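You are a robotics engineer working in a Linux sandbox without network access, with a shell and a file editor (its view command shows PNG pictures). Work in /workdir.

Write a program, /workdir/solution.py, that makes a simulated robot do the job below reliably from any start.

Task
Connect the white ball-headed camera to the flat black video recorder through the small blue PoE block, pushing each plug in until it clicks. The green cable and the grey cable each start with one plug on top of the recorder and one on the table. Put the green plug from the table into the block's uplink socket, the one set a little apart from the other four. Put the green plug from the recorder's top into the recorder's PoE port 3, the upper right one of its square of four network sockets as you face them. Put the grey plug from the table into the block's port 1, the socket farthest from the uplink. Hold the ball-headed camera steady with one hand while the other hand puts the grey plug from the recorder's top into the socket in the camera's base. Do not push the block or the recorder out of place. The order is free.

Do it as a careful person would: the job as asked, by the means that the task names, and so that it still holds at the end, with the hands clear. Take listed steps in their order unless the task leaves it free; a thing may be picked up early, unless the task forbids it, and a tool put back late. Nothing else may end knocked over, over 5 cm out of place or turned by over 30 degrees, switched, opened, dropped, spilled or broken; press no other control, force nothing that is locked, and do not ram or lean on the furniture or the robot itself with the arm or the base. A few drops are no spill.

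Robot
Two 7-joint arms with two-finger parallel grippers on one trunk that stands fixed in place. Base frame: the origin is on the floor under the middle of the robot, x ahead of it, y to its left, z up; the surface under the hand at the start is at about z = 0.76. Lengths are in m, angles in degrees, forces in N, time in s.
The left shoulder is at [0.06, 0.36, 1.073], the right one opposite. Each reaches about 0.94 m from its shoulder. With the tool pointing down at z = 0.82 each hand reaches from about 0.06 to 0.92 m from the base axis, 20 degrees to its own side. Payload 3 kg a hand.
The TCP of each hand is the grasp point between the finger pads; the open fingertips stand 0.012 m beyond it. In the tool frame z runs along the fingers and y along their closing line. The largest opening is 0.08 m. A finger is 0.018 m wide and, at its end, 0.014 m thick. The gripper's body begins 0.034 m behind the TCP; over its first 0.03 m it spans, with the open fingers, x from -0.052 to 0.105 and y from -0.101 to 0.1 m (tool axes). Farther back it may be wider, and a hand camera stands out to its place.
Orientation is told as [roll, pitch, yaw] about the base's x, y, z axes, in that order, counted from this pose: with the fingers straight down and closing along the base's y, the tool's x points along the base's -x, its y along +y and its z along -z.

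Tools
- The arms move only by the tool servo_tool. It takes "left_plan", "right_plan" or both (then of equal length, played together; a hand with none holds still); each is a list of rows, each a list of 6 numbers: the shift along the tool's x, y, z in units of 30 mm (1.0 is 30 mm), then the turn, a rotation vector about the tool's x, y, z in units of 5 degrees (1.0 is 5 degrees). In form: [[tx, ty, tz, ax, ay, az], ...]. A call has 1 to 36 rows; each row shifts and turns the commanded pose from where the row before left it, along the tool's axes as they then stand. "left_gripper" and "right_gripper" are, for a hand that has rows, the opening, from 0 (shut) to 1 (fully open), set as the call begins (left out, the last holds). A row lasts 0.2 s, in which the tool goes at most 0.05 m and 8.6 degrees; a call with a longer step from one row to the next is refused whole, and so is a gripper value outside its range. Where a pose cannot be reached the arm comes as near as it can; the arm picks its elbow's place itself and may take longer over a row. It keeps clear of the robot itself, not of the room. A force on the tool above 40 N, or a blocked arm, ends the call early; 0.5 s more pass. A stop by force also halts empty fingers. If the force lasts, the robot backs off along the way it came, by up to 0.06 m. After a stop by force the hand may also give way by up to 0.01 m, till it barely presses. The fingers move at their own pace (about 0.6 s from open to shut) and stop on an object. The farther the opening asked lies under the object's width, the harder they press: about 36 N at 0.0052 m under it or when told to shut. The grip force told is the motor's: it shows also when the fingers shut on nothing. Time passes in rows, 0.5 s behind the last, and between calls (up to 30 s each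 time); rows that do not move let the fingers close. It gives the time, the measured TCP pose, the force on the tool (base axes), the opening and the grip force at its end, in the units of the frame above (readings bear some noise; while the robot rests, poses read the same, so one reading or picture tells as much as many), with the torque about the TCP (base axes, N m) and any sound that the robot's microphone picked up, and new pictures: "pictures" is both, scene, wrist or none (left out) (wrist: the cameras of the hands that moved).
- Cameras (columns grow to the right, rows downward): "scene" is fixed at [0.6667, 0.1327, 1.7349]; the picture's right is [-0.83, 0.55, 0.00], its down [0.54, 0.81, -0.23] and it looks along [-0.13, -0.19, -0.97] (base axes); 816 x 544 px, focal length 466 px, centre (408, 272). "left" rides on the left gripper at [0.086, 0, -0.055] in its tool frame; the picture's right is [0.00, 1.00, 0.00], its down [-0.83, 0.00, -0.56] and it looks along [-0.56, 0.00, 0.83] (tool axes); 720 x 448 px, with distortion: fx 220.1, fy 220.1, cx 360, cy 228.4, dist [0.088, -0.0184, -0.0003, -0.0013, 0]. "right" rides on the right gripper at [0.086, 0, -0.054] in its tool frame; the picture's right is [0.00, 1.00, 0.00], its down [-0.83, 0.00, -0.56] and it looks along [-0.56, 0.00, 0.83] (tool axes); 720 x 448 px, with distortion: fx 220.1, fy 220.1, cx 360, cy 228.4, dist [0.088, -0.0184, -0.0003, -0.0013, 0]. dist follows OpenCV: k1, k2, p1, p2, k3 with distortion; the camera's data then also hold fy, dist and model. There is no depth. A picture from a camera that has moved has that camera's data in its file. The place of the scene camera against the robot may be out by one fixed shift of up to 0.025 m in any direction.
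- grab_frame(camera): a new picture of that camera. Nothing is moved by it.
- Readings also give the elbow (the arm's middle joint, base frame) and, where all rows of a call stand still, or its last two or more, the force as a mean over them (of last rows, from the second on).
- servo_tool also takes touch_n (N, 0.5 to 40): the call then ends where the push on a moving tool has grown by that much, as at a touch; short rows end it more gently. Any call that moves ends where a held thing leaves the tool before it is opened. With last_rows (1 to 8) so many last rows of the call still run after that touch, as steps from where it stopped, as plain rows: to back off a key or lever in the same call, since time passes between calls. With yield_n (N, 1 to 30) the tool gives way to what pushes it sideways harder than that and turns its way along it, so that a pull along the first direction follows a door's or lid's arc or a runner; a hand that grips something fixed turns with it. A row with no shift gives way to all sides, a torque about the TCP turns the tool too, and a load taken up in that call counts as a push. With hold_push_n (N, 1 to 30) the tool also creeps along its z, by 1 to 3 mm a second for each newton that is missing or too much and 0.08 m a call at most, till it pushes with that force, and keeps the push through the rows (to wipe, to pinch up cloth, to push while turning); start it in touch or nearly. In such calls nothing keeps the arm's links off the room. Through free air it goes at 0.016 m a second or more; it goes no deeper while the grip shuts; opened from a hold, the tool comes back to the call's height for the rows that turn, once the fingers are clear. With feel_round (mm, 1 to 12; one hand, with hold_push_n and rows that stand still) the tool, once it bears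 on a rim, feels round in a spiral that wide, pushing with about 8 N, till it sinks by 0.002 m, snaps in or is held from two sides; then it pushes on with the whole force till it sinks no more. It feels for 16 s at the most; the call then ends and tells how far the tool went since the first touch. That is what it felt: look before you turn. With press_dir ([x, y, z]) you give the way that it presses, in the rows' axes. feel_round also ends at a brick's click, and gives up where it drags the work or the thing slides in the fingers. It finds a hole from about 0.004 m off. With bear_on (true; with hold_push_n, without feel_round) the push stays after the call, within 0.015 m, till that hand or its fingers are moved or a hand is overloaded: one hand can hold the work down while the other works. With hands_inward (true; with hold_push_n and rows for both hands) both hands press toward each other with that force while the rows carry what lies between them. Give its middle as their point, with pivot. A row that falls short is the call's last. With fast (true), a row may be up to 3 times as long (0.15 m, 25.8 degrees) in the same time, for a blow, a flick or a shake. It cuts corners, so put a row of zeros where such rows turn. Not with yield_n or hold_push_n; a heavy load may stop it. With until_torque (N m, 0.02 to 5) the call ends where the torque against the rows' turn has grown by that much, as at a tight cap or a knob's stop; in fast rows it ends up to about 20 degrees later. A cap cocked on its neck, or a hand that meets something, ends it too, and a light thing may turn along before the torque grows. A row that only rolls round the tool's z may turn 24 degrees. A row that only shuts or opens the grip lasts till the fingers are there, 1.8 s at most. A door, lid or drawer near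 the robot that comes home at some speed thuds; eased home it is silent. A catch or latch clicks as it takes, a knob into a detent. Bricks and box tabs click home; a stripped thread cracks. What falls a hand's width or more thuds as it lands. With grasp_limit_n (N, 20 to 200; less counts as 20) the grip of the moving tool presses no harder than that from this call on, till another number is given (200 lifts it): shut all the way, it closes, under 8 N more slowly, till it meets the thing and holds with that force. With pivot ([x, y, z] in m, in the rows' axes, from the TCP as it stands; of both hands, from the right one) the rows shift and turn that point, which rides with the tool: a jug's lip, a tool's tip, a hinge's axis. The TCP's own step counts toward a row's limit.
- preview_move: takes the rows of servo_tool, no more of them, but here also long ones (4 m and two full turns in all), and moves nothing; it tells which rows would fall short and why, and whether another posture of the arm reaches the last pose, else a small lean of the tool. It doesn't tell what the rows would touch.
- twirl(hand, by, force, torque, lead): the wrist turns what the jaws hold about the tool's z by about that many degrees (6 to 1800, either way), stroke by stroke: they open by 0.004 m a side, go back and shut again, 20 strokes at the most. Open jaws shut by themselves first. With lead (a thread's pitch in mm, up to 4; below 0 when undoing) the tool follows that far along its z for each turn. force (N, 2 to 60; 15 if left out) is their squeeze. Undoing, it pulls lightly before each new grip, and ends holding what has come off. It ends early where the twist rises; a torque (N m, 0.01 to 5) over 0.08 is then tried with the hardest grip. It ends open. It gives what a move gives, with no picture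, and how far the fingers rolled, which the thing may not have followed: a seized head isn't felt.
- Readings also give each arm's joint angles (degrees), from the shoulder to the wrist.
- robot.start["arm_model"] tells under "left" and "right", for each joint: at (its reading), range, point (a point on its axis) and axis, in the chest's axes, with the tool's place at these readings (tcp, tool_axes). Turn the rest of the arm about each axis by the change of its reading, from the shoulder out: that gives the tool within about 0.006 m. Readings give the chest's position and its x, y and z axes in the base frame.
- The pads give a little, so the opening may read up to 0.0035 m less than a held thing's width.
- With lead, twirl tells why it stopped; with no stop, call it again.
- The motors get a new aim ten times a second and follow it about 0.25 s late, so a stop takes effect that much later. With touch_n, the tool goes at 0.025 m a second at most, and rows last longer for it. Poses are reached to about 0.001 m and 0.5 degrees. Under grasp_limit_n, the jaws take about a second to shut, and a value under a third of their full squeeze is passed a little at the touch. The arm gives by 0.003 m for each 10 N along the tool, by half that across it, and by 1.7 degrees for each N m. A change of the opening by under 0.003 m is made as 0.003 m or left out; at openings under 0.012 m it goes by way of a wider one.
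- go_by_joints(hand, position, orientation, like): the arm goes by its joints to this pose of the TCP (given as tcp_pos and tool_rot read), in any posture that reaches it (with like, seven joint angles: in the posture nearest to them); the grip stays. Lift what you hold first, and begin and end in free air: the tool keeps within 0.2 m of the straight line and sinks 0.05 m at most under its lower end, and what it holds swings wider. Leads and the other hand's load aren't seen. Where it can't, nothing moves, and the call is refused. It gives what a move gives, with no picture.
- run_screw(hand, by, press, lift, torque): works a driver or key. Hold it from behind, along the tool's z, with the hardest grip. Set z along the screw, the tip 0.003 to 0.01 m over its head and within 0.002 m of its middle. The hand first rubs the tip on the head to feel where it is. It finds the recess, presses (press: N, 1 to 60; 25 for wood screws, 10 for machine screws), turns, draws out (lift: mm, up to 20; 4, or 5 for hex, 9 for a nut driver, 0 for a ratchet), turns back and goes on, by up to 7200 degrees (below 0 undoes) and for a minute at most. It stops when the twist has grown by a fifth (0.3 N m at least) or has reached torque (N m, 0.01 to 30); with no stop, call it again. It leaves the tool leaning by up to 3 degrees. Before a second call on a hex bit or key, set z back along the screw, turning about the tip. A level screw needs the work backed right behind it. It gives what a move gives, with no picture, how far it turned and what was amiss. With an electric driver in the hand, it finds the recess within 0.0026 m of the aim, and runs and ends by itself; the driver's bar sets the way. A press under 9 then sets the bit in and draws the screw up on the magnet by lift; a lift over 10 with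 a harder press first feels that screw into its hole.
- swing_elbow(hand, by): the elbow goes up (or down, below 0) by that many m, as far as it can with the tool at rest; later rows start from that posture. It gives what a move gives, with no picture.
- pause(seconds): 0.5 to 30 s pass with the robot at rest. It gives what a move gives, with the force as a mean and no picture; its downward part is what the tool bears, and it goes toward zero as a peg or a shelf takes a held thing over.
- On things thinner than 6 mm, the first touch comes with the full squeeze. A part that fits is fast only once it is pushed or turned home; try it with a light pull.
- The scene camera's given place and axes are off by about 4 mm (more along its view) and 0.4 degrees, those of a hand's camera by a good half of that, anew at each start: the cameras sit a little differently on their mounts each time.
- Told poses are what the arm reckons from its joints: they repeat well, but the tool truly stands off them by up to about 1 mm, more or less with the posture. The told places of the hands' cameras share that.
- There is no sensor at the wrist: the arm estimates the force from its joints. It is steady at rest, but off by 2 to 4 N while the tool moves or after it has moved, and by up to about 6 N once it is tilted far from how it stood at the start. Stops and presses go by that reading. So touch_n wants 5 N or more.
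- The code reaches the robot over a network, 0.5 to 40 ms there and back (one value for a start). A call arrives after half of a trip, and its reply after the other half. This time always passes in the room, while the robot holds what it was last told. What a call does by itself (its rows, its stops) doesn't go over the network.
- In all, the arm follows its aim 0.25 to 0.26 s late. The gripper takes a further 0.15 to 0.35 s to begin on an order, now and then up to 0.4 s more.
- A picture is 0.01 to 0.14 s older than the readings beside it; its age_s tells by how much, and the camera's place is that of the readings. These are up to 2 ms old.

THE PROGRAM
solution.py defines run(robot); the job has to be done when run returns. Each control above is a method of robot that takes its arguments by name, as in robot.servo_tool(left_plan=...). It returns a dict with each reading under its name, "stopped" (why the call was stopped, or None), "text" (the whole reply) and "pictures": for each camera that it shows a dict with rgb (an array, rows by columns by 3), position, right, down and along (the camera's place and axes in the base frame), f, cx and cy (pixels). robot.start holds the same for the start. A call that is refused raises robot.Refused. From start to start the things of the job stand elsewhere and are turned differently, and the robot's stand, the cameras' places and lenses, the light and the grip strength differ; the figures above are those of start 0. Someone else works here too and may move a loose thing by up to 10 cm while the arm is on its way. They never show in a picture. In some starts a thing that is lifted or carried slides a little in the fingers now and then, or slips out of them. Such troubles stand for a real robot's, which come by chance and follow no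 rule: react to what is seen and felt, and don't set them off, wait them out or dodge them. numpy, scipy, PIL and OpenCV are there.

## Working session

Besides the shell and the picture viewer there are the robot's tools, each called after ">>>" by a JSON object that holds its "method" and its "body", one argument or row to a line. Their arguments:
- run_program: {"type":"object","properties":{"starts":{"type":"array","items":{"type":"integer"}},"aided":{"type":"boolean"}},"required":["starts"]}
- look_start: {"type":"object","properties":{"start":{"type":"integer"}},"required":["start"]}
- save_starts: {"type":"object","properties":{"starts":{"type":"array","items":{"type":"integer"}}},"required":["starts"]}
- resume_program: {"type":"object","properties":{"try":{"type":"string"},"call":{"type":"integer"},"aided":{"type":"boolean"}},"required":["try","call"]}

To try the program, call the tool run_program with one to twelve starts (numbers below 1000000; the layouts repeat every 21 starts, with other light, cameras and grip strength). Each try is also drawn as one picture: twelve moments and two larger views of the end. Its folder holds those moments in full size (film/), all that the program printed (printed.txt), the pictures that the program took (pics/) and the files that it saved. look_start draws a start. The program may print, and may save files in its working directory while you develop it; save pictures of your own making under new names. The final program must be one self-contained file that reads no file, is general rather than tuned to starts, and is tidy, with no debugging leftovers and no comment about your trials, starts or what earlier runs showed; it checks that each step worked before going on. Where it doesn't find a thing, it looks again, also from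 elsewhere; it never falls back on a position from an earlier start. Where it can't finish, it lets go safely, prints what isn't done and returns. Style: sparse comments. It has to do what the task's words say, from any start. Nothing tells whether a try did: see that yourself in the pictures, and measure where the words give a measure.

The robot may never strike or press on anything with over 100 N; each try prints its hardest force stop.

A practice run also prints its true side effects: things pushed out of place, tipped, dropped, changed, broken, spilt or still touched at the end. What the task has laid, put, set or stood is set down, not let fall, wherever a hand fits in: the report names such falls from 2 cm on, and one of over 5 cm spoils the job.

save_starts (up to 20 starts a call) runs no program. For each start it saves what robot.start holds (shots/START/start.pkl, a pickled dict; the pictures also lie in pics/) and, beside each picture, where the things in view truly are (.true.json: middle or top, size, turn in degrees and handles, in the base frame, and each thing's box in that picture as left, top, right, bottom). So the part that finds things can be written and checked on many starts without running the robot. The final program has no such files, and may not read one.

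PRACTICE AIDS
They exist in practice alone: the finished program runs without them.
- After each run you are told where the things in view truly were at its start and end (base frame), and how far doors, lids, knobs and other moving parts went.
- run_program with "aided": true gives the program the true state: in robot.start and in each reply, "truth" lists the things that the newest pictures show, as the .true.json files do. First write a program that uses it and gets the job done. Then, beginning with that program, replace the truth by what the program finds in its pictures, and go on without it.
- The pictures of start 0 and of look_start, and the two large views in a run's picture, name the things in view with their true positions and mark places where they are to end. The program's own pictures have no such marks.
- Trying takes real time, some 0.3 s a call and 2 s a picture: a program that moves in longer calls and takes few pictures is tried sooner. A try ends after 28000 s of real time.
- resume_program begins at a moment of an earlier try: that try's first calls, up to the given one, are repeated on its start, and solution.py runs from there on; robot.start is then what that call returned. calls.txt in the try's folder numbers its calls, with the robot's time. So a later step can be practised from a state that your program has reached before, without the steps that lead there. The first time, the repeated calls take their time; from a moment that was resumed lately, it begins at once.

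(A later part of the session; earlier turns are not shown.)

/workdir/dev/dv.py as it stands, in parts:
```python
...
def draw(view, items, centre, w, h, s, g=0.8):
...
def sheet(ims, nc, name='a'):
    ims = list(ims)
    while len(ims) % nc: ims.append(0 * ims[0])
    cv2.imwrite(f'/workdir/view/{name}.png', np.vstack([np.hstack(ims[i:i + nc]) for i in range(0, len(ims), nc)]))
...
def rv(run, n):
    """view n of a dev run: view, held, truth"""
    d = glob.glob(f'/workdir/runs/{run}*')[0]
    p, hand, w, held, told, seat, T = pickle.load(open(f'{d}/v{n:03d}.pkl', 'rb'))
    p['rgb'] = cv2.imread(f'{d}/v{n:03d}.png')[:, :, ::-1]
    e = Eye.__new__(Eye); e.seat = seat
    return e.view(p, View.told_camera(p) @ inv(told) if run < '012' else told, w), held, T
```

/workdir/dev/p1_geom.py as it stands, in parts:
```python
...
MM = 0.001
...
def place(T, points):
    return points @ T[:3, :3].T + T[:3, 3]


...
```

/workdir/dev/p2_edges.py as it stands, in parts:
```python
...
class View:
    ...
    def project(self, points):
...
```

```bash
cd /workdir; cat dev/p7_task.py; cat dev/build.py dev/devlog.py
```

```text
# ---------------------------------------------------------------- the job

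SEATED = 13.0
RIDE_HEIGHT = -1.2
TRIES = 5
SURVEYS = ((0.62, 0.21, 1.0), (0.70, 0.12, 0.98), (0.55, 0.32, 1.0), (0.72, 0.33, 0.95))
OFFSETS = ((0, 0), (0, 0.4), (0.6, 0.2), (-0.6, 0.2), (0, -0.6))


def grip_on_boot(lean):
    """The hand's pose in the plug's frame: fingertips just off the table and clear of the socket."""
    s, c = np.sin(np.radians(lean)), np.cos(np.radians(lean))
    return tool(np.array([4.5 - 12 * s - 9 * c, 0, -3.5 + 12 * c + 9 * s]) * MM, 0, lean)


def before(socket, gap, y=0.0, z=0.0):
    """The pose of a plug whose nose is gap mm short of the socket's mouth."""
    return shifted(socket, -(gap + NOSE) * MM, y * MM, (z + RIDE_HEIGHT) * MM)


def depth_in(socket, plug):
    return place(inv(socket) @ plug, NOSE * MM * EX)[0] / MM


class Link:
    """One plug and the socket that it belongs in."""

    def __init__(self, words, colour, on_recorder, device, where):
        self.words, self.colour, self.on_recorder, self.device, self.where = words, colour, on_recorder, device, where
        self.plug, self.done, self.tries = None, False, 0

    def socket(self):
        return self.device.socket(self.where)


class Job:
    def __init__(self, robot):
        self.rig = Rig(robot)
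        self.left, self.right = self.arms = [Arm(self.rig, hand) for hand in HANDS]
        self.block, self.recorder, self.turret = self.devices = Block(), Recorder(), Turret()
        self.links = [
            Link("the green plug from the table in the block's uplink", "green", False, self.block, UPLINK),
            Link("the grey plug from the table in the block's port 1", "grey", False, self.block, BLOCK_PORT_1),
            Link("the green plug from the recorder in its port 3", "green", True, self.recorder, RECORDER_PORT_3),
            Link("the grey plug from the recorder in the camera", "grey", True, self.turret, TURRET_SOCKET)]

    def other(self, arm):
        return self.left if arm is self.right else self.right

    def survey(self, links):
        """Looks from above, from further places if need be; gives the links whose plug and socket were found."""
        ready = set()
        for x, y, z in SURVEYS:
            for arm in self.arms:
                arm.travel(tool((x, y * arm.side, z), 0, -8), 0.95, grip=1, rest=2)
            views = [arm.look() for arm in self.arms]
            found = {device: device.find(views) for device in self.devices}
            if self.recorder.pose is not None and self.turret.pose is not None:
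                plugs = find_plugs(views, self.recorder)
                ready |= {link for link in links if link not in ready and self.match(link, plugs) and found[link.device]}
            if len(ready) == len(links):
                break
        return [link for link in links if link in ready]

    def match(self, link, plugs):
        plugs = [(score, T) for T, score, colour in plugs if colour == link.colour]
        if link.plug is None:
            plugs = [(score, T) for score, T in plugs if self.recorder.under(T) == link.on_recorder]
        else:
            plugs = [(score, T) for score, T in plugs if apart(T, link.plug) < 0.2]
        if plugs:
            link.plug = max(plugs, key=lambda plug: plug[0])[1]
        return bool(plugs)

    def choose(self, link):
        """The hand and the least lean with which both the plug and its socket are in reach."""
        socket = link.socket()
        if link.device is self.turret:
            arms, least = [self.left if -160 < heading(socket) < -40 else self.right], 20
        else:
            arms, least = sorted(self.arms, key=lambda arm: np.linalg.norm(socket[:3, 3] - arm.shoulder)), 14
        for arm, lean in itertools.product(arms, range(least, 33)):
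            if all(arm.reaches(T @ grip_on_boot(lean)) for T in (link.plug, before(socket, -SEATED - 2), before(socket, 25))):
                return arm, lean
        raise Trouble("no hand reaches both the plug and its socket")

    def pick(self, arm, link, lean):
        grip = grip_on_boot(lean)
        above = [link.plug @ tool((x, 0, 0.06)) for x in (0.05, 0.03, 0.01)]
        arm.travel(next(filter(arm.reaches, above), raised(link.plug @ grip, 0.05)), 0.9, grip=0.6, rest=2)
        plug, score, colour = fit_plug(link.plug, [arm.look()], 12, 25)
        log("pick", show(plug), round(score, 2), colour)  #DEV
        if colour != link.colour:
            raise Trouble("the plug is no longer where it was")
        link.plug = plug
        arm.move(raised(plug @ grip, 0.045), raised(plug @ grip, 0.014), pace=0.025, grip=0.4, rest=2)
        again, score, colour = fit_plug(plug, [arm.look()], 4, 5)  #DEV
        log("again", show(inv(plug) @ again), round(score, 2), colour)  #DEV
        arm.move(plug @ grip, pace=0.005, touch_n=12, rest=1)
        arm.fingers(0)
        if not 0.0105 < arm.width() < 0.0145:
            raise Trouble("the fingers did not close on the plug's boot")
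        arm.held = inv(arm.at()) @ plug @ pose((0, place(inv(plug), arm.at()[:3, 3])[1], 0))
        arm.look_at_plug(arm.look())

    def carry(self, arm, goal, **options):
        """Takes the held plug to this pose, as low as the things on the way allow."""
        start = arm.aim @ arm.held
        height = max(goal[2, 3], start[2, 3])
        for t in np.linspace(0, 1, 12):
            here = pose(start[:3, 3] * (1 - t) + goal[:3, 3] * t)
            if self.recorder.under(here, 0.02):
                height = max(height, TABLE + RECORDER_HEIGHT + 0.025)
            if apart(here, raised(self.turret.pose, 0.03)) < 0.15 and 0.1 < t < 0.7:
                height = max(height, TABLE + 0.085)
        arm.move(*map(arm.holding, (at_least(start, height), at_least(goal, height), goal)), pace=0.025, **options)

    def hold_turret(self, arm):
        def grip(lean):
            return shifted(self.turret.pose @ tool((0, 0, TurretShape.BALL_HEIGHT * MM), 180, lean), x=0.004, z=-0.007)
        lean = next((lean for lean in range(20, 6, -2) if arm.reaches(raised(grip(lean), 0.1)) and arm.reaches(grip(lean))), 6)
        arm.travel(self.beside_turret(arm, grip(lean)), 0.95, grip=1)
        arm.steadies = True
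        arm.move(raised(grip(lean), 0.1), raised(grip(lean), 0.06), rest=2)
        view = arm.look()
        guess, _ = search(self.turret.body, self.turret.pose, [view], 1.0, x=(12, 1.5), y=(12, 1.5))
        T, share = fit(self.turret.body, guess, [view], (3, 3, 0.5, 0, 0, 1))
        log("hold", show(T), round(share, 2), lean)  #DEV
        if share < 0.45:
            raise Trouble("the camera is no longer where it was")
        self.turret.pose = T
        arm.move(raised(grip(lean), 0.04), pace=0.02)
        arm.move(grip(lean), pace=0.008, touch_n=12, rest=1)
        arm.fingers(0)
        if not 0.064 < arm.width() < 0.076:
            raise Trouble("the fingers did not close on the camera's ball")

    def beside_turret(self, arm, T):
        return pose(0.22 * arm.side * EY + 0.03 * self.turret.pose[:3, 0]) @ at_least(T, 0.93)

    def line_up(self, arm, link):
        """Measures the socket from both sides of the held plug, then past the plug's nose."""
        def look_from(gap, y, z):
            arm.move(arm.holding(before(link.socket(), gap, y, z)), pace=0.015, rest=2)
            view = arm.look()
            return view, arm.look_at_plug(view)
        views = [look_from(22, y, 38)[0] for y in (-25, 25)]
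        if not link.device.track(views, link.where, 14, 8):
            raise Trouble(f"the {link.device.name} is no longer where it was")
        self.check_grip(arm, link)
        view, seen = look_from(12, 0, 1)
        if not seen:
            raise Trouble("the plug is not to be made out in the fingers")
        link.device.track(views + [view], link.where, 2, 0)
        link.device.centre(view, link.where)
        self.check_grip(arm, link)

    def check_grip(self, arm, link):
        hand = arm.holding(before(link.socket(), -SEATED))
        tips = place(inv(arm.held), corners((-9, 0, 12), (9, 0, 12))) / MM
        log("grip", arm.stance(hand)[4], tips[:, 0].max(), tips[:, 2].min())  #DEV
        if not (2 < arm.stance(hand)[4] < 34 and tips[:, 0].max() < NOSE - SEATED - 1.5 and -7.5 < tips[:, 2].min() < 1):
            raise Trouble("the plug has slid in the fingers")

    def push_home(self, arm, link, y, z):
        """Slants the nose down into the mouth and pushes it along the socket's floor; tells whether it clicked."""
        socket, clicks, shoved = link.socket(), self.rig.clicks, 0.0
        arm.move(arm.holding(before(socket, 3, y, z + 1.7)), pace=0.008, rest=1)
        for depth, least, give in ((4, 1, 2), (8, 4.5, 2.5), (14, 7, 4), (15, 8, 4), (16, 8, 4), (17, 8, 4)):
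            arm.go(arm.holding(before(socket, -depth - shoved, y, z)), pace=0.003, rest=2)
            link.device.pushed(arm, link.where)
            lag = depth + shoved - depth_in(socket, arm.at() @ arm.held)
            reached = depth_in(link.socket(), arm.at() @ arm.held)
            shoved = max(depth_in(socket, arm.at() @ arm.held) - reached, 0)
            log("PUSH", depth, "nose", place(inv(socket) @ arm.at() @ arm.held, NOSE * MM * EX) / MM, "reached", round(reached, 1), "lag", round(lag, 1), "shoved", round(shoved, 1), "F", socket[:3, :3].T @ arm.force(), self.rig.clicks - clicks)  #DEV
            if self.rig.clicks > clicks or reached < least or lag > give or shoved > 10:
                break
        if self.rig.clicks == clicks:
            arm.go(shifted(arm.at() @ arm.held, -0.002) @ inv(arm.held), pace=0.003, rest=2)
        if self.rig.clicks == clicks:
            arm.move(arm.holding(before(socket, 12, y, z)), pace=0.005, touch_n=12)
        return self.rig.clicks > clicks

    def connect(self, link):
        arm, lean = self.choose(link)
        log("connect", link.words, arm.hand, lean)  #DEV
        self.other(arm).park()
        self.pick(arm, link, lean)
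        self.carry(arm, before(link.socket(), 30, 0, 38))
        if link.device is self.turret:
            self.hold_turret(self.other(arm))
        home = None
        for y, z in OFFSETS:
            self.line_up(arm, link)
            home = link.socket() if home is None else home
            if self.push_home(arm, link, y, z):
                break
        else:
            raise Trouble("the plug did not go in")
        link.done = True
        if apart(home, link.socket()) > 0.005:
            arm.go(arm.holding(before(home, -SEATED)), pace=0.003, touch_n=12)
        link.plug = arm.at() @ arm.held

    def let_go(self, link):
        """Frees both hands; a plug that is not in its socket is laid back where it was taken."""
        for arm in self.arms:
            if arm.steadies:
                arm.fingers(1)
                arm.go(shifted(arm.aim, z=-0.06), pace=0.02)
                arm.go(at_least(arm.aim, 0.93), self.beside_turret(arm, arm.aim))
                arm.steadies = False
        for arm in self.arms:
            if arm.held is not None and not link.done:
                self.lay_back(arm, link)
            arm.held = None
            if arm.aim[2, 3] < 0.9:
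                arm.fingers(0.3)
                arm.go(raised(arm.aim, 0.05), pace=0.02)

    def lay_back(self, arm, link):
        arm.held = inv(grip_on_boot(np.clip(arm.stance(arm.aim)[4], 10, 28)))
        with contextlib.suppress(Trouble):
            self.carry(arm, raised(link.plug, 0.025))
            arm.go(arm.holding(raised(link.plug, 0.002)), pace=0.004, touch_n=6)

    def run(self):
        while True:
            links = sorted((l for l in self.links if not l.done and l.tries < TRIES), key=lambda l: l.tries)
            if not links:
                break
            ready = self.survey(links)
            for link in links:
                link.tries += link not in ready
            for link in ready:
                try:
                    link.tries += 1
                    self.connect(link)
                except Trouble as trouble:
                    print(f"Trouble with {link.words}: {trouble}.")
                    log("TROUBLE", trouble)  #DEV
                self.let_go(link)
                if not link.done:
                    break
        for arm in self.arms:
            arm.park()
        for link in self.links:
            print("Done:" if link.done else "NOT done:", link.words)


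def run(robot):
    Job(robot).run()
import glob, sys
parts = [open(f).read() for f in sorted(glob.glob('/workdir/dev/p[0-9]_*.py'))]
if 'final' in sys.argv:
    text = ''.join(l for l in ''.join(parts).splitlines(True) if not l.rstrip().endswith('#DEV'))
else:
    extra = [open('/workdir/dev/' + a).read() for a in sys.argv[1:]]
    text = parts[0] + open('/workdir/dev/devlog.py').read() + ''.join(parts[1:]) + '\n\n'.join([''] + extra)
compile(text, 'solution.py', 'exec')
open('/workdir/solution.py', 'w').write(text)
print(len(text.splitlines()), 'lines')
import json as _json
np.set_printoptions(suppress=True, precision=2, linewidth=250)
_LOG = []
def show(T):
    return None if T is None else np.r_[T[:3, 3] / MM, angles(T)]
def log(*a):
    line = " ".join(" ".join(str(v).split()) for v in a)
    if globals().get('QUIET'): return
    if globals().get('OFFLINE'): print(line); return
    with open("log.txt", "a") as f: f.write(line + "\n")
_N = [0]
def dump(arm, picture):
    import pickle
    _N[0] += 1
    p = picture["pictures"][arm.hand]
    T = {t["name"]: t for t in picture.get("truth", [])}
    cv2.imwrite(f"v{_N[0]:03d}.png", p["rgb"][:, :, ::-1])
    pickle.dump(({k: v for k, v in p.items() if k != "rgb"}, arm.hand, arm.width(), arm.held, arm.at(), arm.eye.seat, T), open(f"v{_N[0]:03d}.pkl", "wb"))
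    c = arm.at()[:3, 3]
    near = [(n.replace("network ", "").replace("turret ", ""), [round(1000 * x) for x in t["centre"]], round(t["yaw"] + 90), t["tilt"]) for n, t in T.items()
            if "yaw" in t and n.endswith(("plug", "port")) and np.linalg.norm(np.array(t["centre"]) - c) < 0.085]
    log("PIC", _N[0], arm.hand, near or "")
```

```bash
cd /workdir; cat dev/dv.py; cat dev/t_hand.py; ls runs
```

```text
import pickle, json, glob, sys, time
import re
for _f in sorted(glob.glob('/workdir/dev/p[0-9]_*.py')): exec(compile(open(_f).read(), _f, 'exec'))
def toolpose(l, h):
    T = np.eye(4); T[:3, 3] = l[h + '_tcp_pos']; T[:3, :3] = Rotation.from_euler('xyz', l[h + '_tool_rot'], degrees=True).as_matrix() @ DOWN
    return T
def load(f):
    r, l = pickle.load(open('/workdir/runs/' + f + '.pkl', 'rb'))
    h = list(r['pictures'])[0]
    return r['pictures'][h], h, l, {t['name']: t for t in r.get('truth', [])}
def start(s):
    d = pickle.load(open(f'/workdir/shots/{s}/start.pkl', 'rb'))
    T = {}
    for c in ['scene', 'left', 'right']:
        for t in json.load(open(f'/workdir/shots/{s}/pics/000_{c}.true.json'))['things']: T[t['name']] = t
    return d, T
def tpose(t): return pose(t['centre'], t['yaw'] + 90)
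def draw(view, items, centre, w, h, s, g=0.8):
    x, y = int(centre[0] - w / 2), int(centre[1] - h / 2)
    M = np.array([[s, 0, -s * x], [0, s, -s * y]], float)
    im = cv2.warpAffine((255 * (view.rgb[:, :, ::-1] / 255.) ** g).astype(np.uint8), M, (int(w * s), int(h * s)), flags=cv2.INTER_CUBIC)
    for model, T, col in items:
        m, hf, n = in_picture(model.seen(T, view), T, view)
        for a, b in zip(m - hf, m + hf):
            cv2.line(im, tuple(np.round((a - [x, y]) * s * 16).astype(int)), tuple(np.round((b - [x, y]) * s * 16).astype(int)), col, 1, cv2.LINE_AA, 4)
    return np.ascontiguousarray(im[::-1, ::-1])
def sheet(ims, nc, name='a'):
    ims = list(ims)
    while len(ims) % nc: ims.append(0 * ims[0])
    cv2.imwrite(f'/workdir/view/{name}.png', np.vstack([np.hstack(ims[i:i + nc]) for i in range(0, len(ims), nc)]))
def rect(v, T, w, h, res=1e-4, g=0.7, grid=0.005):
    U, V = np.meshgrid((np.arange(round(w / res)) * res - w / 2), (h / 2 - np.arange(round(h / res)) * res))
    uv = v.project(place(T, np.dstack([U, V, 0 * U])))
    im = np.clip(sample(v.rgb, uv, cv2.INTER_CUBIC)[:, :, ::-1], 0, 255)
    im = (255 * (im / 255.) ** g).astype(np.uint8)
    if grid:
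        for k in range(-40, 41):
            for j in range(-40, 41):
                cv2.circle(im, (int(round((k * grid + w / 2) / res)), int(round((h / 2 - j * grid) / res))), 1 if k and j else 2, (0, 0, 255) if k and j else (0, 255, 255), -1)
    return im
np.set_printoptions(suppress=True, precision=2, linewidth=200)
_eyes = {}
def eye(s, h):
    if (s, h) not in _eyes:
        d, _ = start(s); _eyes[s, h] = Eye(d['pictures'][h], toolpose(d, h), d[h + '_width'])
    return _eyes[s, h]
def cv(f):
    """calibrated view, last reading, truth"""
    p, h, l, t = load(f)
    s = int(re.search(r'start(\d+)', f).group(1))
    d, _ = start(s); told = inv(toolpose(d, h)) @ View.told_camera(d['pictures'][h])
    return eye(s, h).view(p, View.told_camera(p) @ inv(told), l[h + '_width']), l, t
FACE=np.eye(4); FACE[:3,:3]=np.array([[0,0,-1],[-1,0,0],[0,1,0]],float)
def bundle(make, par, free, sets, slack, its=4, reach=1.5, quiet=False):
    """sets: list of [T, views]; tunes the named parameters."""
    from scipy.optimize import least_squares
    Ts = [s[0] for s in sets]
    for it in range(its):
        m = make(par); obs = []; Q = []
        for i, (T, views) in enumerate(sets):
            F, sc = fit(m, Ts[i], views, slack); Ts[i] = F
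            D = inv(T) @ F; Q.append(np.r_[D[:3, 3] / MM, angles(D), sc])
            for v in views:
                e = m.seen(F, v); idx = [int(np.argmin(np.abs(m.edges - k).sum((1, 2)))) for k in e]
                tg, n, wt, fr = find_edges(e, F, v, reach)
                obs.append((i, idx, tg, n, wt, v))
        q0 = np.array(Q)[:, [0, 1, 2, 5, 4, 3]]; sl = np.maximum(np.array(slack, float), 1e-3)
        def f(x, full=False):
            p = dict(par); p.update(zip(free, x[:len(free)])); mm = make(p); out = []
            q = x[len(free):].reshape(-1, 6); P = [sets[i][0] @ nudges(q[i])[0] for i in range(len(sets))]
            R = np.full((len(obs), len(mm.edges)), np.nan); W = R.copy()
            for j, (i, idx, tg, n, wt, v) in enumerate(obs):
                r = ((in_picture(mm.edges[idx], P[i], v)[0] - tg) * n).sum(1); out.append(r * np.sqrt(wt) / .25)
                R[j, idx] = np.where(wt > .1, r, np.nan); W[j, idx] = wt
            if full: return R, W
            return np.concatenate(out + [(q / sl).ravel(), (x[:len(free)] - [par[k] for k in free]) / 3])
        r = least_squares(f, np.r_[[par[k] for k in free], q0.ravel()], loss='cauchy', f_scale=1.5, max_nfev=8)
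        par = dict(par); par.update({k: round(float(x), 2) for k, x in zip(free, r.x)})
        print({k: par[k] for k in free})
    R, W = f(r.x, True)
    import warnings; warnings.simplefilter('ignore')
    if not quiet: print(np.array(Q)); print('med', np.nanmedian(R, 0), '\nmad', np.nanmedian(np.abs(R), 0), '\nw', np.nanmean(W, 0))
    return par, Ts
OFFLINE = True
exec(open('/workdir/dev/devlog.py').read())
def rv(run, n):
    """view n of a dev run: view, held, truth"""
    d = glob.glob(f'/workdir/runs/{run}*')[0]
    p, hand, w, held, told, seat, T = pickle.load(open(f'{d}/v{n:03d}.pkl', 'rb'))
    p['rgb'] = cv2.imread(f'{d}/v{n:03d}.png')[:, :, ::-1]
    e = Eye.__new__(Eye); e.seat = seat
    return e.view(p, View.told_camera(p) @ inv(told) if run < '012' else told, w), held, T
exec(open('/workdir/dev/dv.py').read())
for d in sorted(glob.glob(f'/workdir/runs/{sys.argv[1]}*')):
    print(d); last=None
    for f in sorted(glob.glob(d+'/v*.pkl')):
        p, hand, w, held, told, seat, T = pickle.load(open(f,'rb'))
        if held is None: last=None; continue
        P=told@held
        c=[(np.linalg.norm(np.array(t['centre'])-P[:3,3]),n,t) for n,t in T.items() if n.endswith('network plug')]
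        if not c: continue
        dist,n,t=min(c,key=lambda x:x[0])
        if dist>0.03: continue
        G=told@inv(tool(pitch) if 0 else np.eye(4))
        rel=place(inv(P),np.array(t['centre']))/MM
        v=np.r_[rel,t['tilt']-90-angles(P)[1],wrap(t['yaw']+90-heading(P))]
        if last is None or np.abs(v-last).max()>1.6:
            print('  ',f[-7:-4],n[:-13],v.round(1),w); last=v
003_start14
004_start14
005_start4
006_start14
007_start0
007_start1
007_start17
007_start4
007_start8
007_start9
008_start0
008_start14
008_start17
009_start14
010_start14
011_start14
012_start0
012_start14
012_start17
012_start8
013_start0
013_start14
013_start17
013_start9
014_start0
014_start14
014_start17
014_start4
014_start8
014_start9
```

```bash
cd /workdir; cut -c1-230 runs/014_start4/log.txt | head -150
```

```text
go left 2.5 [ 620. 210. 1000. 0. -8. 0.] err [0.1 0.3 0.1] 0.2 F [-1.1 -0.9 0.9] 0.08 0.0    
go right 4.6 [ 620. -210. 1000. 0. -8. 0.] err [ 0.4 -0.1 0.1] 0.2 F [2.3 0.2 1.1] 0.08 0.0    
PIC 1 left 
PIC 2 right 
find PoE block [972.73 252.54 760.13 -0.05 0. -0. ] 0.85
find recorder [ 907.71 -271.88 759.51 34.94 -0. -0. ] 0.6
find camera [719.13 20.37 760.38 0.42 -0. 0. ] 0.86
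plug green [820.05 180.27 765.38 -0.2 -0. 0. ] 0.82
plug grey [789.27 289.61 765.48 -2.49 -0. 0. ] 0.82
plug grey [596.96 533.89 764.96 83.4 0. 0. ] 0.65
plug grey [ 801.78 -608.64 765.01 179.33 0. 0. ] 0.6
plug grey [ 821.96 -609.82 764.87 2.6 -0. -0. ] 0.74
plug grey [ 720.14 283.01 765.94 -164.51 0. -0. ] 0.55
plug grey [651.72 175.38 764.8 -79.09 0. 0. ] 0.53
plug green [1054.68 -140.95 764.92 71.84 -0. 0. ] 0.73
plug grey [588.57 597.01 764.85 -0.65 0. 0. ] 0.52
plug grey [ 638.82 551.06 764.96 -179.79 -0. 0. ] 0.56
plug grey [1012.98 244.78 765.05 -94.7 0. -0. ] 0.56
plug grey [850.77 -68.45 764.83 18.65 0. 0. ] 0.65
plug green [748.53 116.24 765.13 -87.59 0. -0. ] 0.56
plug grey [ 768.9 -179.52 812.31 0.2 -0. -0. ] 0.78
plug green [ 791.47 -305.36 811.75 34. -0. 0. ] 0.77
connect the green plug from the table in the block's uplink left 28
go right 13.4 [ 450. -420. 1000. 0. -0. 0.] err [ 0.1 -0.3 0.6] 0.4 F [1. 0. 0.6] 0.08 0.1    
go left 17.6 [830.05 180.24 825.38 -0.2 -0. 0. ] err [ 0.05 -0.54 0.42] 0.2 F [ 0.3 -0.9 0.6] 0.048 0.0    
PIC 3 left [('second green plug', [820, 180, 765], 0, 91)]
pick [819.89 180.35 766.13 0.26 -0. 0. ] 0.82 green
go left 20.3 [810.81 180.31 791.45 0.26 28. 0. ] err [ 0.29 -0.41 0.55] 0.1 F [-0.5 -0.3 0.4] 0.032 0.1    
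PIC 4 left [('second green plug', [820, 180, 765], 0, 91)]
again [-0.02 -0.05 -0.06 0.09 0. -0. ] 0.75 green
go left 22.1 [810.81 180.31 777.45 0.26 28. 0. ] err [ 0.39 -0.61 0.05] 0.2 F [-1.6 -0.7 1.2] 0.032 0.1    
go left 23.8 [810.81 180.29 777.4 0.23 28. -0.02] err [ 0.39 -0.59 0.2 ] 0.2 F [-1.9 -0.4 1. ] 0.0122 39.9    
PIC 5 left [('second green plug', [820, 180, 765], 0, 91)]
held [ 0.26 -0.1 -2.29 -0.01 6.39 0. ] nose [ 0.12 -0.11 0.21] 0.8 1.0
go left 26.4 [872.83 209.72 826. -0.19 21.51 -0.02] err [-0.03 -0.32 0.3 ] 0.3 F [-2.3 -0.5 0.1] 0.0122 40.2    
go left 27.9 [880.81 184.72 826. -0.19 21.51 -0.02] err [ 0.09 -0.22 0.9 ] 0.3 F [ 0.1 -0.1 -0.6] 0.0122 40.4    
PIC 6 left [('second green plug', [889, 184, 813], 0, 85), ('first blue plug', [925, 150, 765], 180, 90)]
held [-0.02 0. 0.07 0. -0.04 0. ] nose [-0.02 0.01 0.05] 0.79 1.0
go left 30.1 [880.86 234.72 825.93 -0.19 21.55 -0.02] err [0.14 0.18 0.17] 0.3 F [-0.9 -0.8 0.8] 0.0122 40.1    
PIC 7 left [('second green plug', [889, 234, 813], 0, 85)]
held [-0. -0.06 -0.08 -0.01 0.28 -0. ] nose [-0. -0.07 0.03] 0.78 1.0
track PoE block [934.57 209.24 774.28 0.12 0.01 -0.03] 0.92 2
grip 21.27332405114875 5.457136240612015 0.2651747484952779
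go left 32.3 [892.78 209.32 788.78 -0. 21.27 -0.06] err [ 0.52 -0.52 0.52] 0.5 F [-1.8 -0.2 0.2] 0.0122 39.8    
PIC 8 left [('second green plug', [901, 208, 776], 0, 85), ('poe block uplink port', [943, 209, 774], 0, 90), ('first blue plug', [925, 150, 765], 180, 90)]
held [-0.02 -0.01 0.01 0.01 -0.02 0. ] nose [-0.02 -0.01 0.01] 0.78 1.0
track PoE block [934.72 209.2 774.24 0.13 -0.01 -0.04] 0.94 3
centre [-0.15 -0.05] 0.8
grip 21.272119927660587 5.4716613644457315 0.24793944699331993
go left 33.6 [901.95 209.16 789.4 0.01 21.27 -0.07] err [-0.65 -0.26 0.8 ] 0.5 F [-1.5 0.5 0.5] 0.0122 39.7    
go left 35.3 [908.95 209.17 787.69 0.01 21.27 -0.07] err [ 0.45 -0.37 0.41] 0.4 F [-3.5 0.8 0.8] 0.0121 40.2    
PIC 9 left [('second green plug', [917, 208, 775], 0, 85), ('poe block uplink port', [944, 209, 774], 1, 90), ('first blue plug', [925, 150, 765], 180, 90)]
PUSH 4 nose [ 4.53 -0.5 -0.62] reached 2.8 lag -0.5 shoved 1.7 F [-3.5 0.81 0.8 ] 0
go left 36.7 [914.63 209.18 787.69 0.01 21.27 -0.07] err [-2.93 -0.38 0.21] 0.4 F [-1.5 1. -0.4] 0.0121 40.4    
PIC 10 left [('second green plug', [919, 208, 775], 0, 85), ('poe block uplink port', [945, 208, 774], 1, 90), ('first blue plug', [925, 150, 765], 180, 90)]
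PUSH 8 nose [ 6.81 -0.51 -0.88] reached 5.8 lag 2.9 shoved 1.0 F [-1.5 1. -0.4] 0
go left 38.3 [909.7 208.81 787.89 -0.3 21.5 0. ] err [-3.5 0.29 0.91] 0.0 F [-1.4 0.7 0.1] 0.0121 40.5    
go left 40.0 [892.95 209.13 787.7 0.01 21.27 -0.07] err [-2.45 -0.53 1.2 ] 0.5 F [-1.5 -0.5 0.3] 0.0122 39.9    
go left 42.1 [884.35 182.76 825.87 0.71 21.27 -0.07] err [-2.75 -0.26 0.43] 0.2 F [-0.9 0.1 -1.4] 0.0121 39.8    
PIC 11 left [('second green plug', [889, 182, 813], 1, 85), ('poe block uplink port', [943, 209, 774], 0, 90), ('first blue plug', [925, 150, 765], 180, 90)]
held [-0.02 -0.01 0.05 -0. -0.23 -0. ] nose [-0.02 -0.01 -0.04] 0.78 1.0
go left 44.4 [883.58 232.76 825.76 0.71 21.5 -0.07] err [-2.68 0.04 0.64] 0.2 F [-1.2 -1.1 1.2] 0.0121 39.4    
PIC 12 left [('second green plug', [889, 233, 813], 1, 85), ('poe block uplink port', [943, 209, 774], 0, 90)]
held [-0. 0.02 -0.11 0.01 0.37 -0. ] nose [-0. 0.03 0.04] 0.77 0.82
track PoE block [935.07 209.05 774.07 0.49 0. -0.01] 0.92 2
grip 21.14636937770901 5.504155970208905 0.3331788519677914
go left 46.6 [893.35 208.86 788.64 0.35 21.15 -0.03] err [-2.45 0.34 1.16] 0.3 F [-2.5 1.7 0.4] 0.0121 40.0    
PIC 13 left [('second green plug', [898, 209, 776], 0, 85), ('poe block uplink port', [943, 209, 774], 0, 90), ('first blue plug', [925, 150, 765], 180, 90)]
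held [ 0.15 0.08 1.19 0.05 -3.23 0. ] nose [ 0.11 0.09 -0.08] 0.79 0.67
TROUBLE the plug is not to be made out in the fingers
go left 48.8 [811.67 180.31 802.07 0.26 21.1 0. ] err [-2.77 -0.31 0.53] 0.3 F [-0.4 -0.1 0. ] 0.0121 40.4    
go left 51.3 [811.67 180.31 779.07 0.26 21.1 0. ] err [-2.57 -0.11 0.73] 0.3 F [-0.4 -0.4 0.5] 0.0121 40.2    
go left 53.0 [811.69 180.35 779.08 0.22 21.1 0.01] err [-2.59 -0.15 0.72] 0.3 F [-0.6 -0.3 0.8] 0.0241 0.0    
go left 54.5 [811.69 180.35 829.08 0.22 21.1 0.01] err [-3.19 0.05 0.52] 0.3 F [-1.3 -0.3 -2.1] 0.0241 0.2    
go left 58.3 [ 620. 210. 1000. 0. -8. 0.] err [-3. 0.6 0.5] 0.2 F [0.7 1.3 1. ] 0.0796 0.1    
go right 61.6 [ 620. -210. 1000. 0. -8. 0.] err [0.4 0. 0. ] 0.2 F [ 2.8 -0.2 1. ] 0.08 0.2    
PIC 14 left 
PIC 15 right 
find PoE block [974.19 252.9 759.46 0.75 0. -0. ] 0.85
find recorder [ 907.8 -272.28 759.64 34.86 0. -0. ] 0.6
find camera [719.43 20.19 760.15 0.38 -0. 0. ] 0.86
plug grey [789.45 289.78 764.96 -2.41 -0. 0. ] 0.82
plug green [818.25 182.64 764.88 2.4 -0. 0. ] 0.83
plug grey [597.01 530.1 764.98 -82.76 -0. 0. ] 0.69
plug grey [ 801.77 -609.88 765.11 179.29 0. 0. ] 0.58
plug grey [ 822.44 -610.67 764.9 3.35 -0. -0. ] 0.71
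plug grey [ 716.58 282.11 765.62 -162.29 0. 0. ] 0.55
plug grey [652.08 171.99 764.7 -79.58 0. -0. ] 0.52
plug green [1055.93 -148.65 764.87 66.42 -0. 0. ] 0.72
plug grey [588.97 596.88 764.9 -0.91 0. 0. ] 0.53
plug grey [ 639.11 550.96 764.95 -179.52 -0. 0. ] 0.57
plug green [1047.73 -95.66 764.93 -50.75 -0. -0. ] 0.73
plug grey [1014.09 244.9 765.1 -93.58 -0. -0. ] 0.54
plug grey [ 768.65 -179.88 812.04 -0.44 -0. -0. ] 0.79
plug green [ 791.57 -305.99 811.87 33.8 -0. 0. ] 0.78
connect the grey plug from the table in the block's port 1 left 23
go right 69.9 [ 450. -420. 1000. 0. -0. 0.] err [0. 0. 0.5] 0.0 F [ 0.8 0.3 -0.7] 0.08 0.0    
go left 74.0 [839.41 287.67 824.96 -2.41 -0. 0. ] err [-3.51 0.43 0.74] 0.1 F [-0.4 -0.1 0.2] 0.0475 0.1    
PIC 16 left [('second grey plug', [790, 290, 765], 0, 89)]
pick [789.94 290.45 765.03 0.16 -0. 0. ] 0.87 grey
go left 76.5 [781.47 290.43 790.09 0.16 23. 0. ] err [-2.77 0.27 0.41] 0.2 F [-0.4 0.4 0.9] 0.0315 0.1    
PIC 17 left [('second grey plug', [790, 290, 765], 0, 89)]
again [-1.28 -0.24 0.27 -0.33 0. -0. ] 0.81 grey
go left 78.3 [781.47 290.43 776.09 0.16 23. 0. ] err [-3.27 0.27 0.21] 0.1 F [-1.6 -0.8 -0.4] 0.0315 0.1    
go left 80.2 [781.48 290.45 776.14 0.2 23. -0.06] err [-3.28 0.25 0.26] 0.1 F [-1.3 -1.3 -0.1] 0.0121 39.9    
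PIC 18 left [('second grey plug', [790, 290, 765], 0, 89)]
held [ 0.22 -0.09 -2.04 -0.01 4.12 0. ] nose [ 0.16 -0.09 -0.42] 0.8 0.91
go left 83.0 [870.12 298.63 824.89 0.7 18.88 -0.1 ] err [-3.02 0.67 0.71] 0.4 F [-1.3 -0.5 0.3] 0.0121 40.1    
go left 84.5 [878.45 273.73 824.89 0.7 18.88 -0.1 ] err [-3.05 0.47 0.81] 0.4 F [-0.9 0.6 -0.1] 0.0121 40.6    
PIC 19 left [('second grey plug', [887, 274, 813], 0, 85)]
held [-0. 0.02 -0. 0.01 0.3 -0. ] nose [-0. 0.02 0.11] 0.74 1.0
go left 86.7 [877.87 323.72 824.95 0.7 18.58 -0.1 ] err [-2.57 0.58 1.25] 0.2 F [-1.9 -1.5 -0.3] 0.0121 40.5    
PIC 20 left [('second grey plug', [886, 324, 813], 1, 85)]
held [-0. -0.03 -0.05 -0.01 0.1 0. ] nose [-0. -0.04 -0.01] 0.78 1.0
track PoE block [934.31 299.44 774.63 0.42 -0.01 0.12] 0.97 2
grip 18.470481026109926 1.4735578613968447 0.12956556289260915
go left 88.9 [888.95 299.18 788.8 0.33 18.47 0.02] err [-3.15 -0.28 0.4 ] 0.2 F [-1.4 1.1 1.5] 0.0121 39.9    
PIC 21 left [('second grey plug', [897, 299, 777], 0, 84), ('first poe block port', [943, 299, 774], 0, 90)]
held [-0. 0.06 -0.07 0.02 0.42 -0. ] nose [-0. 0.07 0.1 ] 0.76 0.91
track PoE block [935. 299.2 774.19 0.19 -0.06 0.07] 0.92 3
centre [-0.25 -0.22] 0.83
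grip 17.99855410902619 1.5173310876431274 0.31459519001096786
go left 90.2 [898.76 298.86 789.02 0.11 18. -0.03] err [-3.06 -0.36 0.98] 0.2 F [-4. 0. 0.8] 0.0121 39.6    
go left 91.9 [905.76 298.89 787.31 0.11 18. -0.03] err [-2.86 0.11 0.99] 0.2 F [-1.5 0.1 0.7] 0.0121 40.0    
PIC 22 left [('second grey plug', [914, 299, 776], 0, 84), ('first poe block port', [943, 299, 774], 0, 90)]
PUSH 4 nose [ 1.17 0.25 -0.15] reached 0.7 lag 2.8 shoved 0.4 F [-1.5 0.11 0.7 ] 0
go left 93.5 [900.9 298.99 788.3 0.3 18.1 0. ] err [-2.7 -0.19 0.7 ] 0.0 F [-0.8 0.1 0. ] 0.0121 40.1    
go left 94.8 [889.76 298.84 787.32 0.11 18. -0.03] err [-2.76 -0.14 1.38] 0.2 F [0.2 1. 0.5] 0.0121 39.7    
go left 96.7 [880.32 274. 825.57 0.12 18. -0.03] err [-2.62 0.2 0.63] 0.2 F [-0.6 0.1 -0.2] 0.0121 40.3    
PIC 23 left [('second grey plug', [889, 274, 813], 0, 84)]
held [-0. -0.05 0.06 -0.01 -0.57 0. ] nose [-0. -0.06 -0.17] 0.75 1.0
go left 98.9 [880. 324.05 825.46 0.13 18.57 -0.03] err [-2.9 0.05 1.34] 0.2 F [-2.4 -0.9 -1.7] 0.0121 40.2    
PIC 24 left [('second grey plug', [888, 324, 814], 0, 84)]
held [-0. 0.03 0.01 0. 0.13 0. ] nose [-0. 0.03 0.06] 0.78 1.0
track PoE block [935.06 299.36 774.06 0.11 0.01 0.01] 0.94 2
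grip 18.50383497558407 1.4725589402079902 0.13145513229555725
go left 101.3 [889.69 299.34 788.22 0.05 18.5 -0.1 ] err [-2.89 0.46 0.68] 0.2 F [-0.8 1. 1.6] 0.0121 40.1    
PIC 25 left [('second grey plug', [898, 299, 776], 0, 84), ('first poe block port', [943, 299, 774], 0, 90)]
held [-0. 0.11 -0.03 0.03 0.28 -0. ] nose [-0. 0.12 0.08] 0.76 0.82
track PoE block [934.92 299.37 774.13 0.26 0.01 0.04] 0.96 3
centre [-0.17 -0.04] 0.83
grip 18.22371375939225 1.501108694618232 0.24058189723984158
go left 102.5 [898.62 298.99 789.44 0.16 18.22 -0.06] err [-3.62 0.51 1.06] 0.3 F [-2.1 -0.9 0.8] 0.0121 39.8    
go left 104.2 [905.62 299.03 787.74 0.16 18.22 -0.06] err [-3.02 0.87 0.46] 0.2 F [-2.5 0.1 0.3] 0.0121 40.0    
PIC 26 left [('second grey plug', [913, 299, 775], 0, 84), ('first poe block port', [943, 299, 774], 0, 90)]
PUSH 4 nose [ 1.03 0.95 -0.24] reached 0.6 lag 3.0 shoved 0.4 F [-2.5 0.11 0.3 ] 0
go left 105.8 [900.6 299.89 788.19 0.3 18.4 -0.1 ] err [-3.1 -0.09 0.71] 0.1 F [-0.3 -0.4 -0.3] 0.0121 40.1    
go left 107.1 [889.62 298.95 787.74 0.16 18.22 -0.06] err [-3.12 0.15 0.86] 0.3 F [-1. 0.5 0.5] 0.0121 39.9    
go left 109.1 [880.07 274.43 825.42 0.05 18.22 -0.06] err [-2.77 0.07 0.68] 0.2 F [-0.1 0.6 -0.9] 0.0121 39.8    
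PIC 27 left [('second grey plug', [888, 274, 813], 0, 84)]
```

```bash
cd /workdir; cat dev/t_a.py; cat > dev/t_a.py <<'EOF'
exec(open('/workdir/dev/dv.py').read())
ims=[]
for run,n in [('014_start4',5),('014_start4',8),('014_start4',18),('014_start4',21),('014_start14',5),('014_start14',8)]:
    v,held,T=rv(run,n)
    P=v.hand@held
    c=v.project(place(P,np.array([0,0,2])*MM))
    ims.append(draw(v,[],c,56,56,8,1.0))
sheet(ims,3)
EOF
python3 dev/t_a.py
```

```text
exec(open('/workdir/dev/dv.py').read())
ims=[]
B=Model(edge((2,-6,5),(2,6,5),EX)+edge((-8,-4,5),(-8,4,5),EX))
for run,ns in (('014_start4',(5,8,18,21)),('014_start8',(29,)),('014_start4',(61,))):
  for n in ns:
    v,held,T=rv(run,n)
    if n in(5,18,29,61): h0=held
    P=v.hand@h0
    c=v.project(place(P,np.array([-0.004,0,0.003])))
    ims.append(draw(v,[],c,40,44,8,g=1.1)); ims.append(draw(v,[(PLUG_FRONT,P,(0,0,255)),(B,P,(255,0,0))],c,40,44,8,g=1.1))
sheet(ims,4)
for s in range(21):
    d,T=start(s)
    g=lambda n:[round(x*1000) for x in T[n]['centre'][:2]] if n in T else None
    print(s,'turret',g('turret camera'),T['turret camera']['yaw']+90,'green2',g('second green network plug'),'chest',d['chest position'])
```

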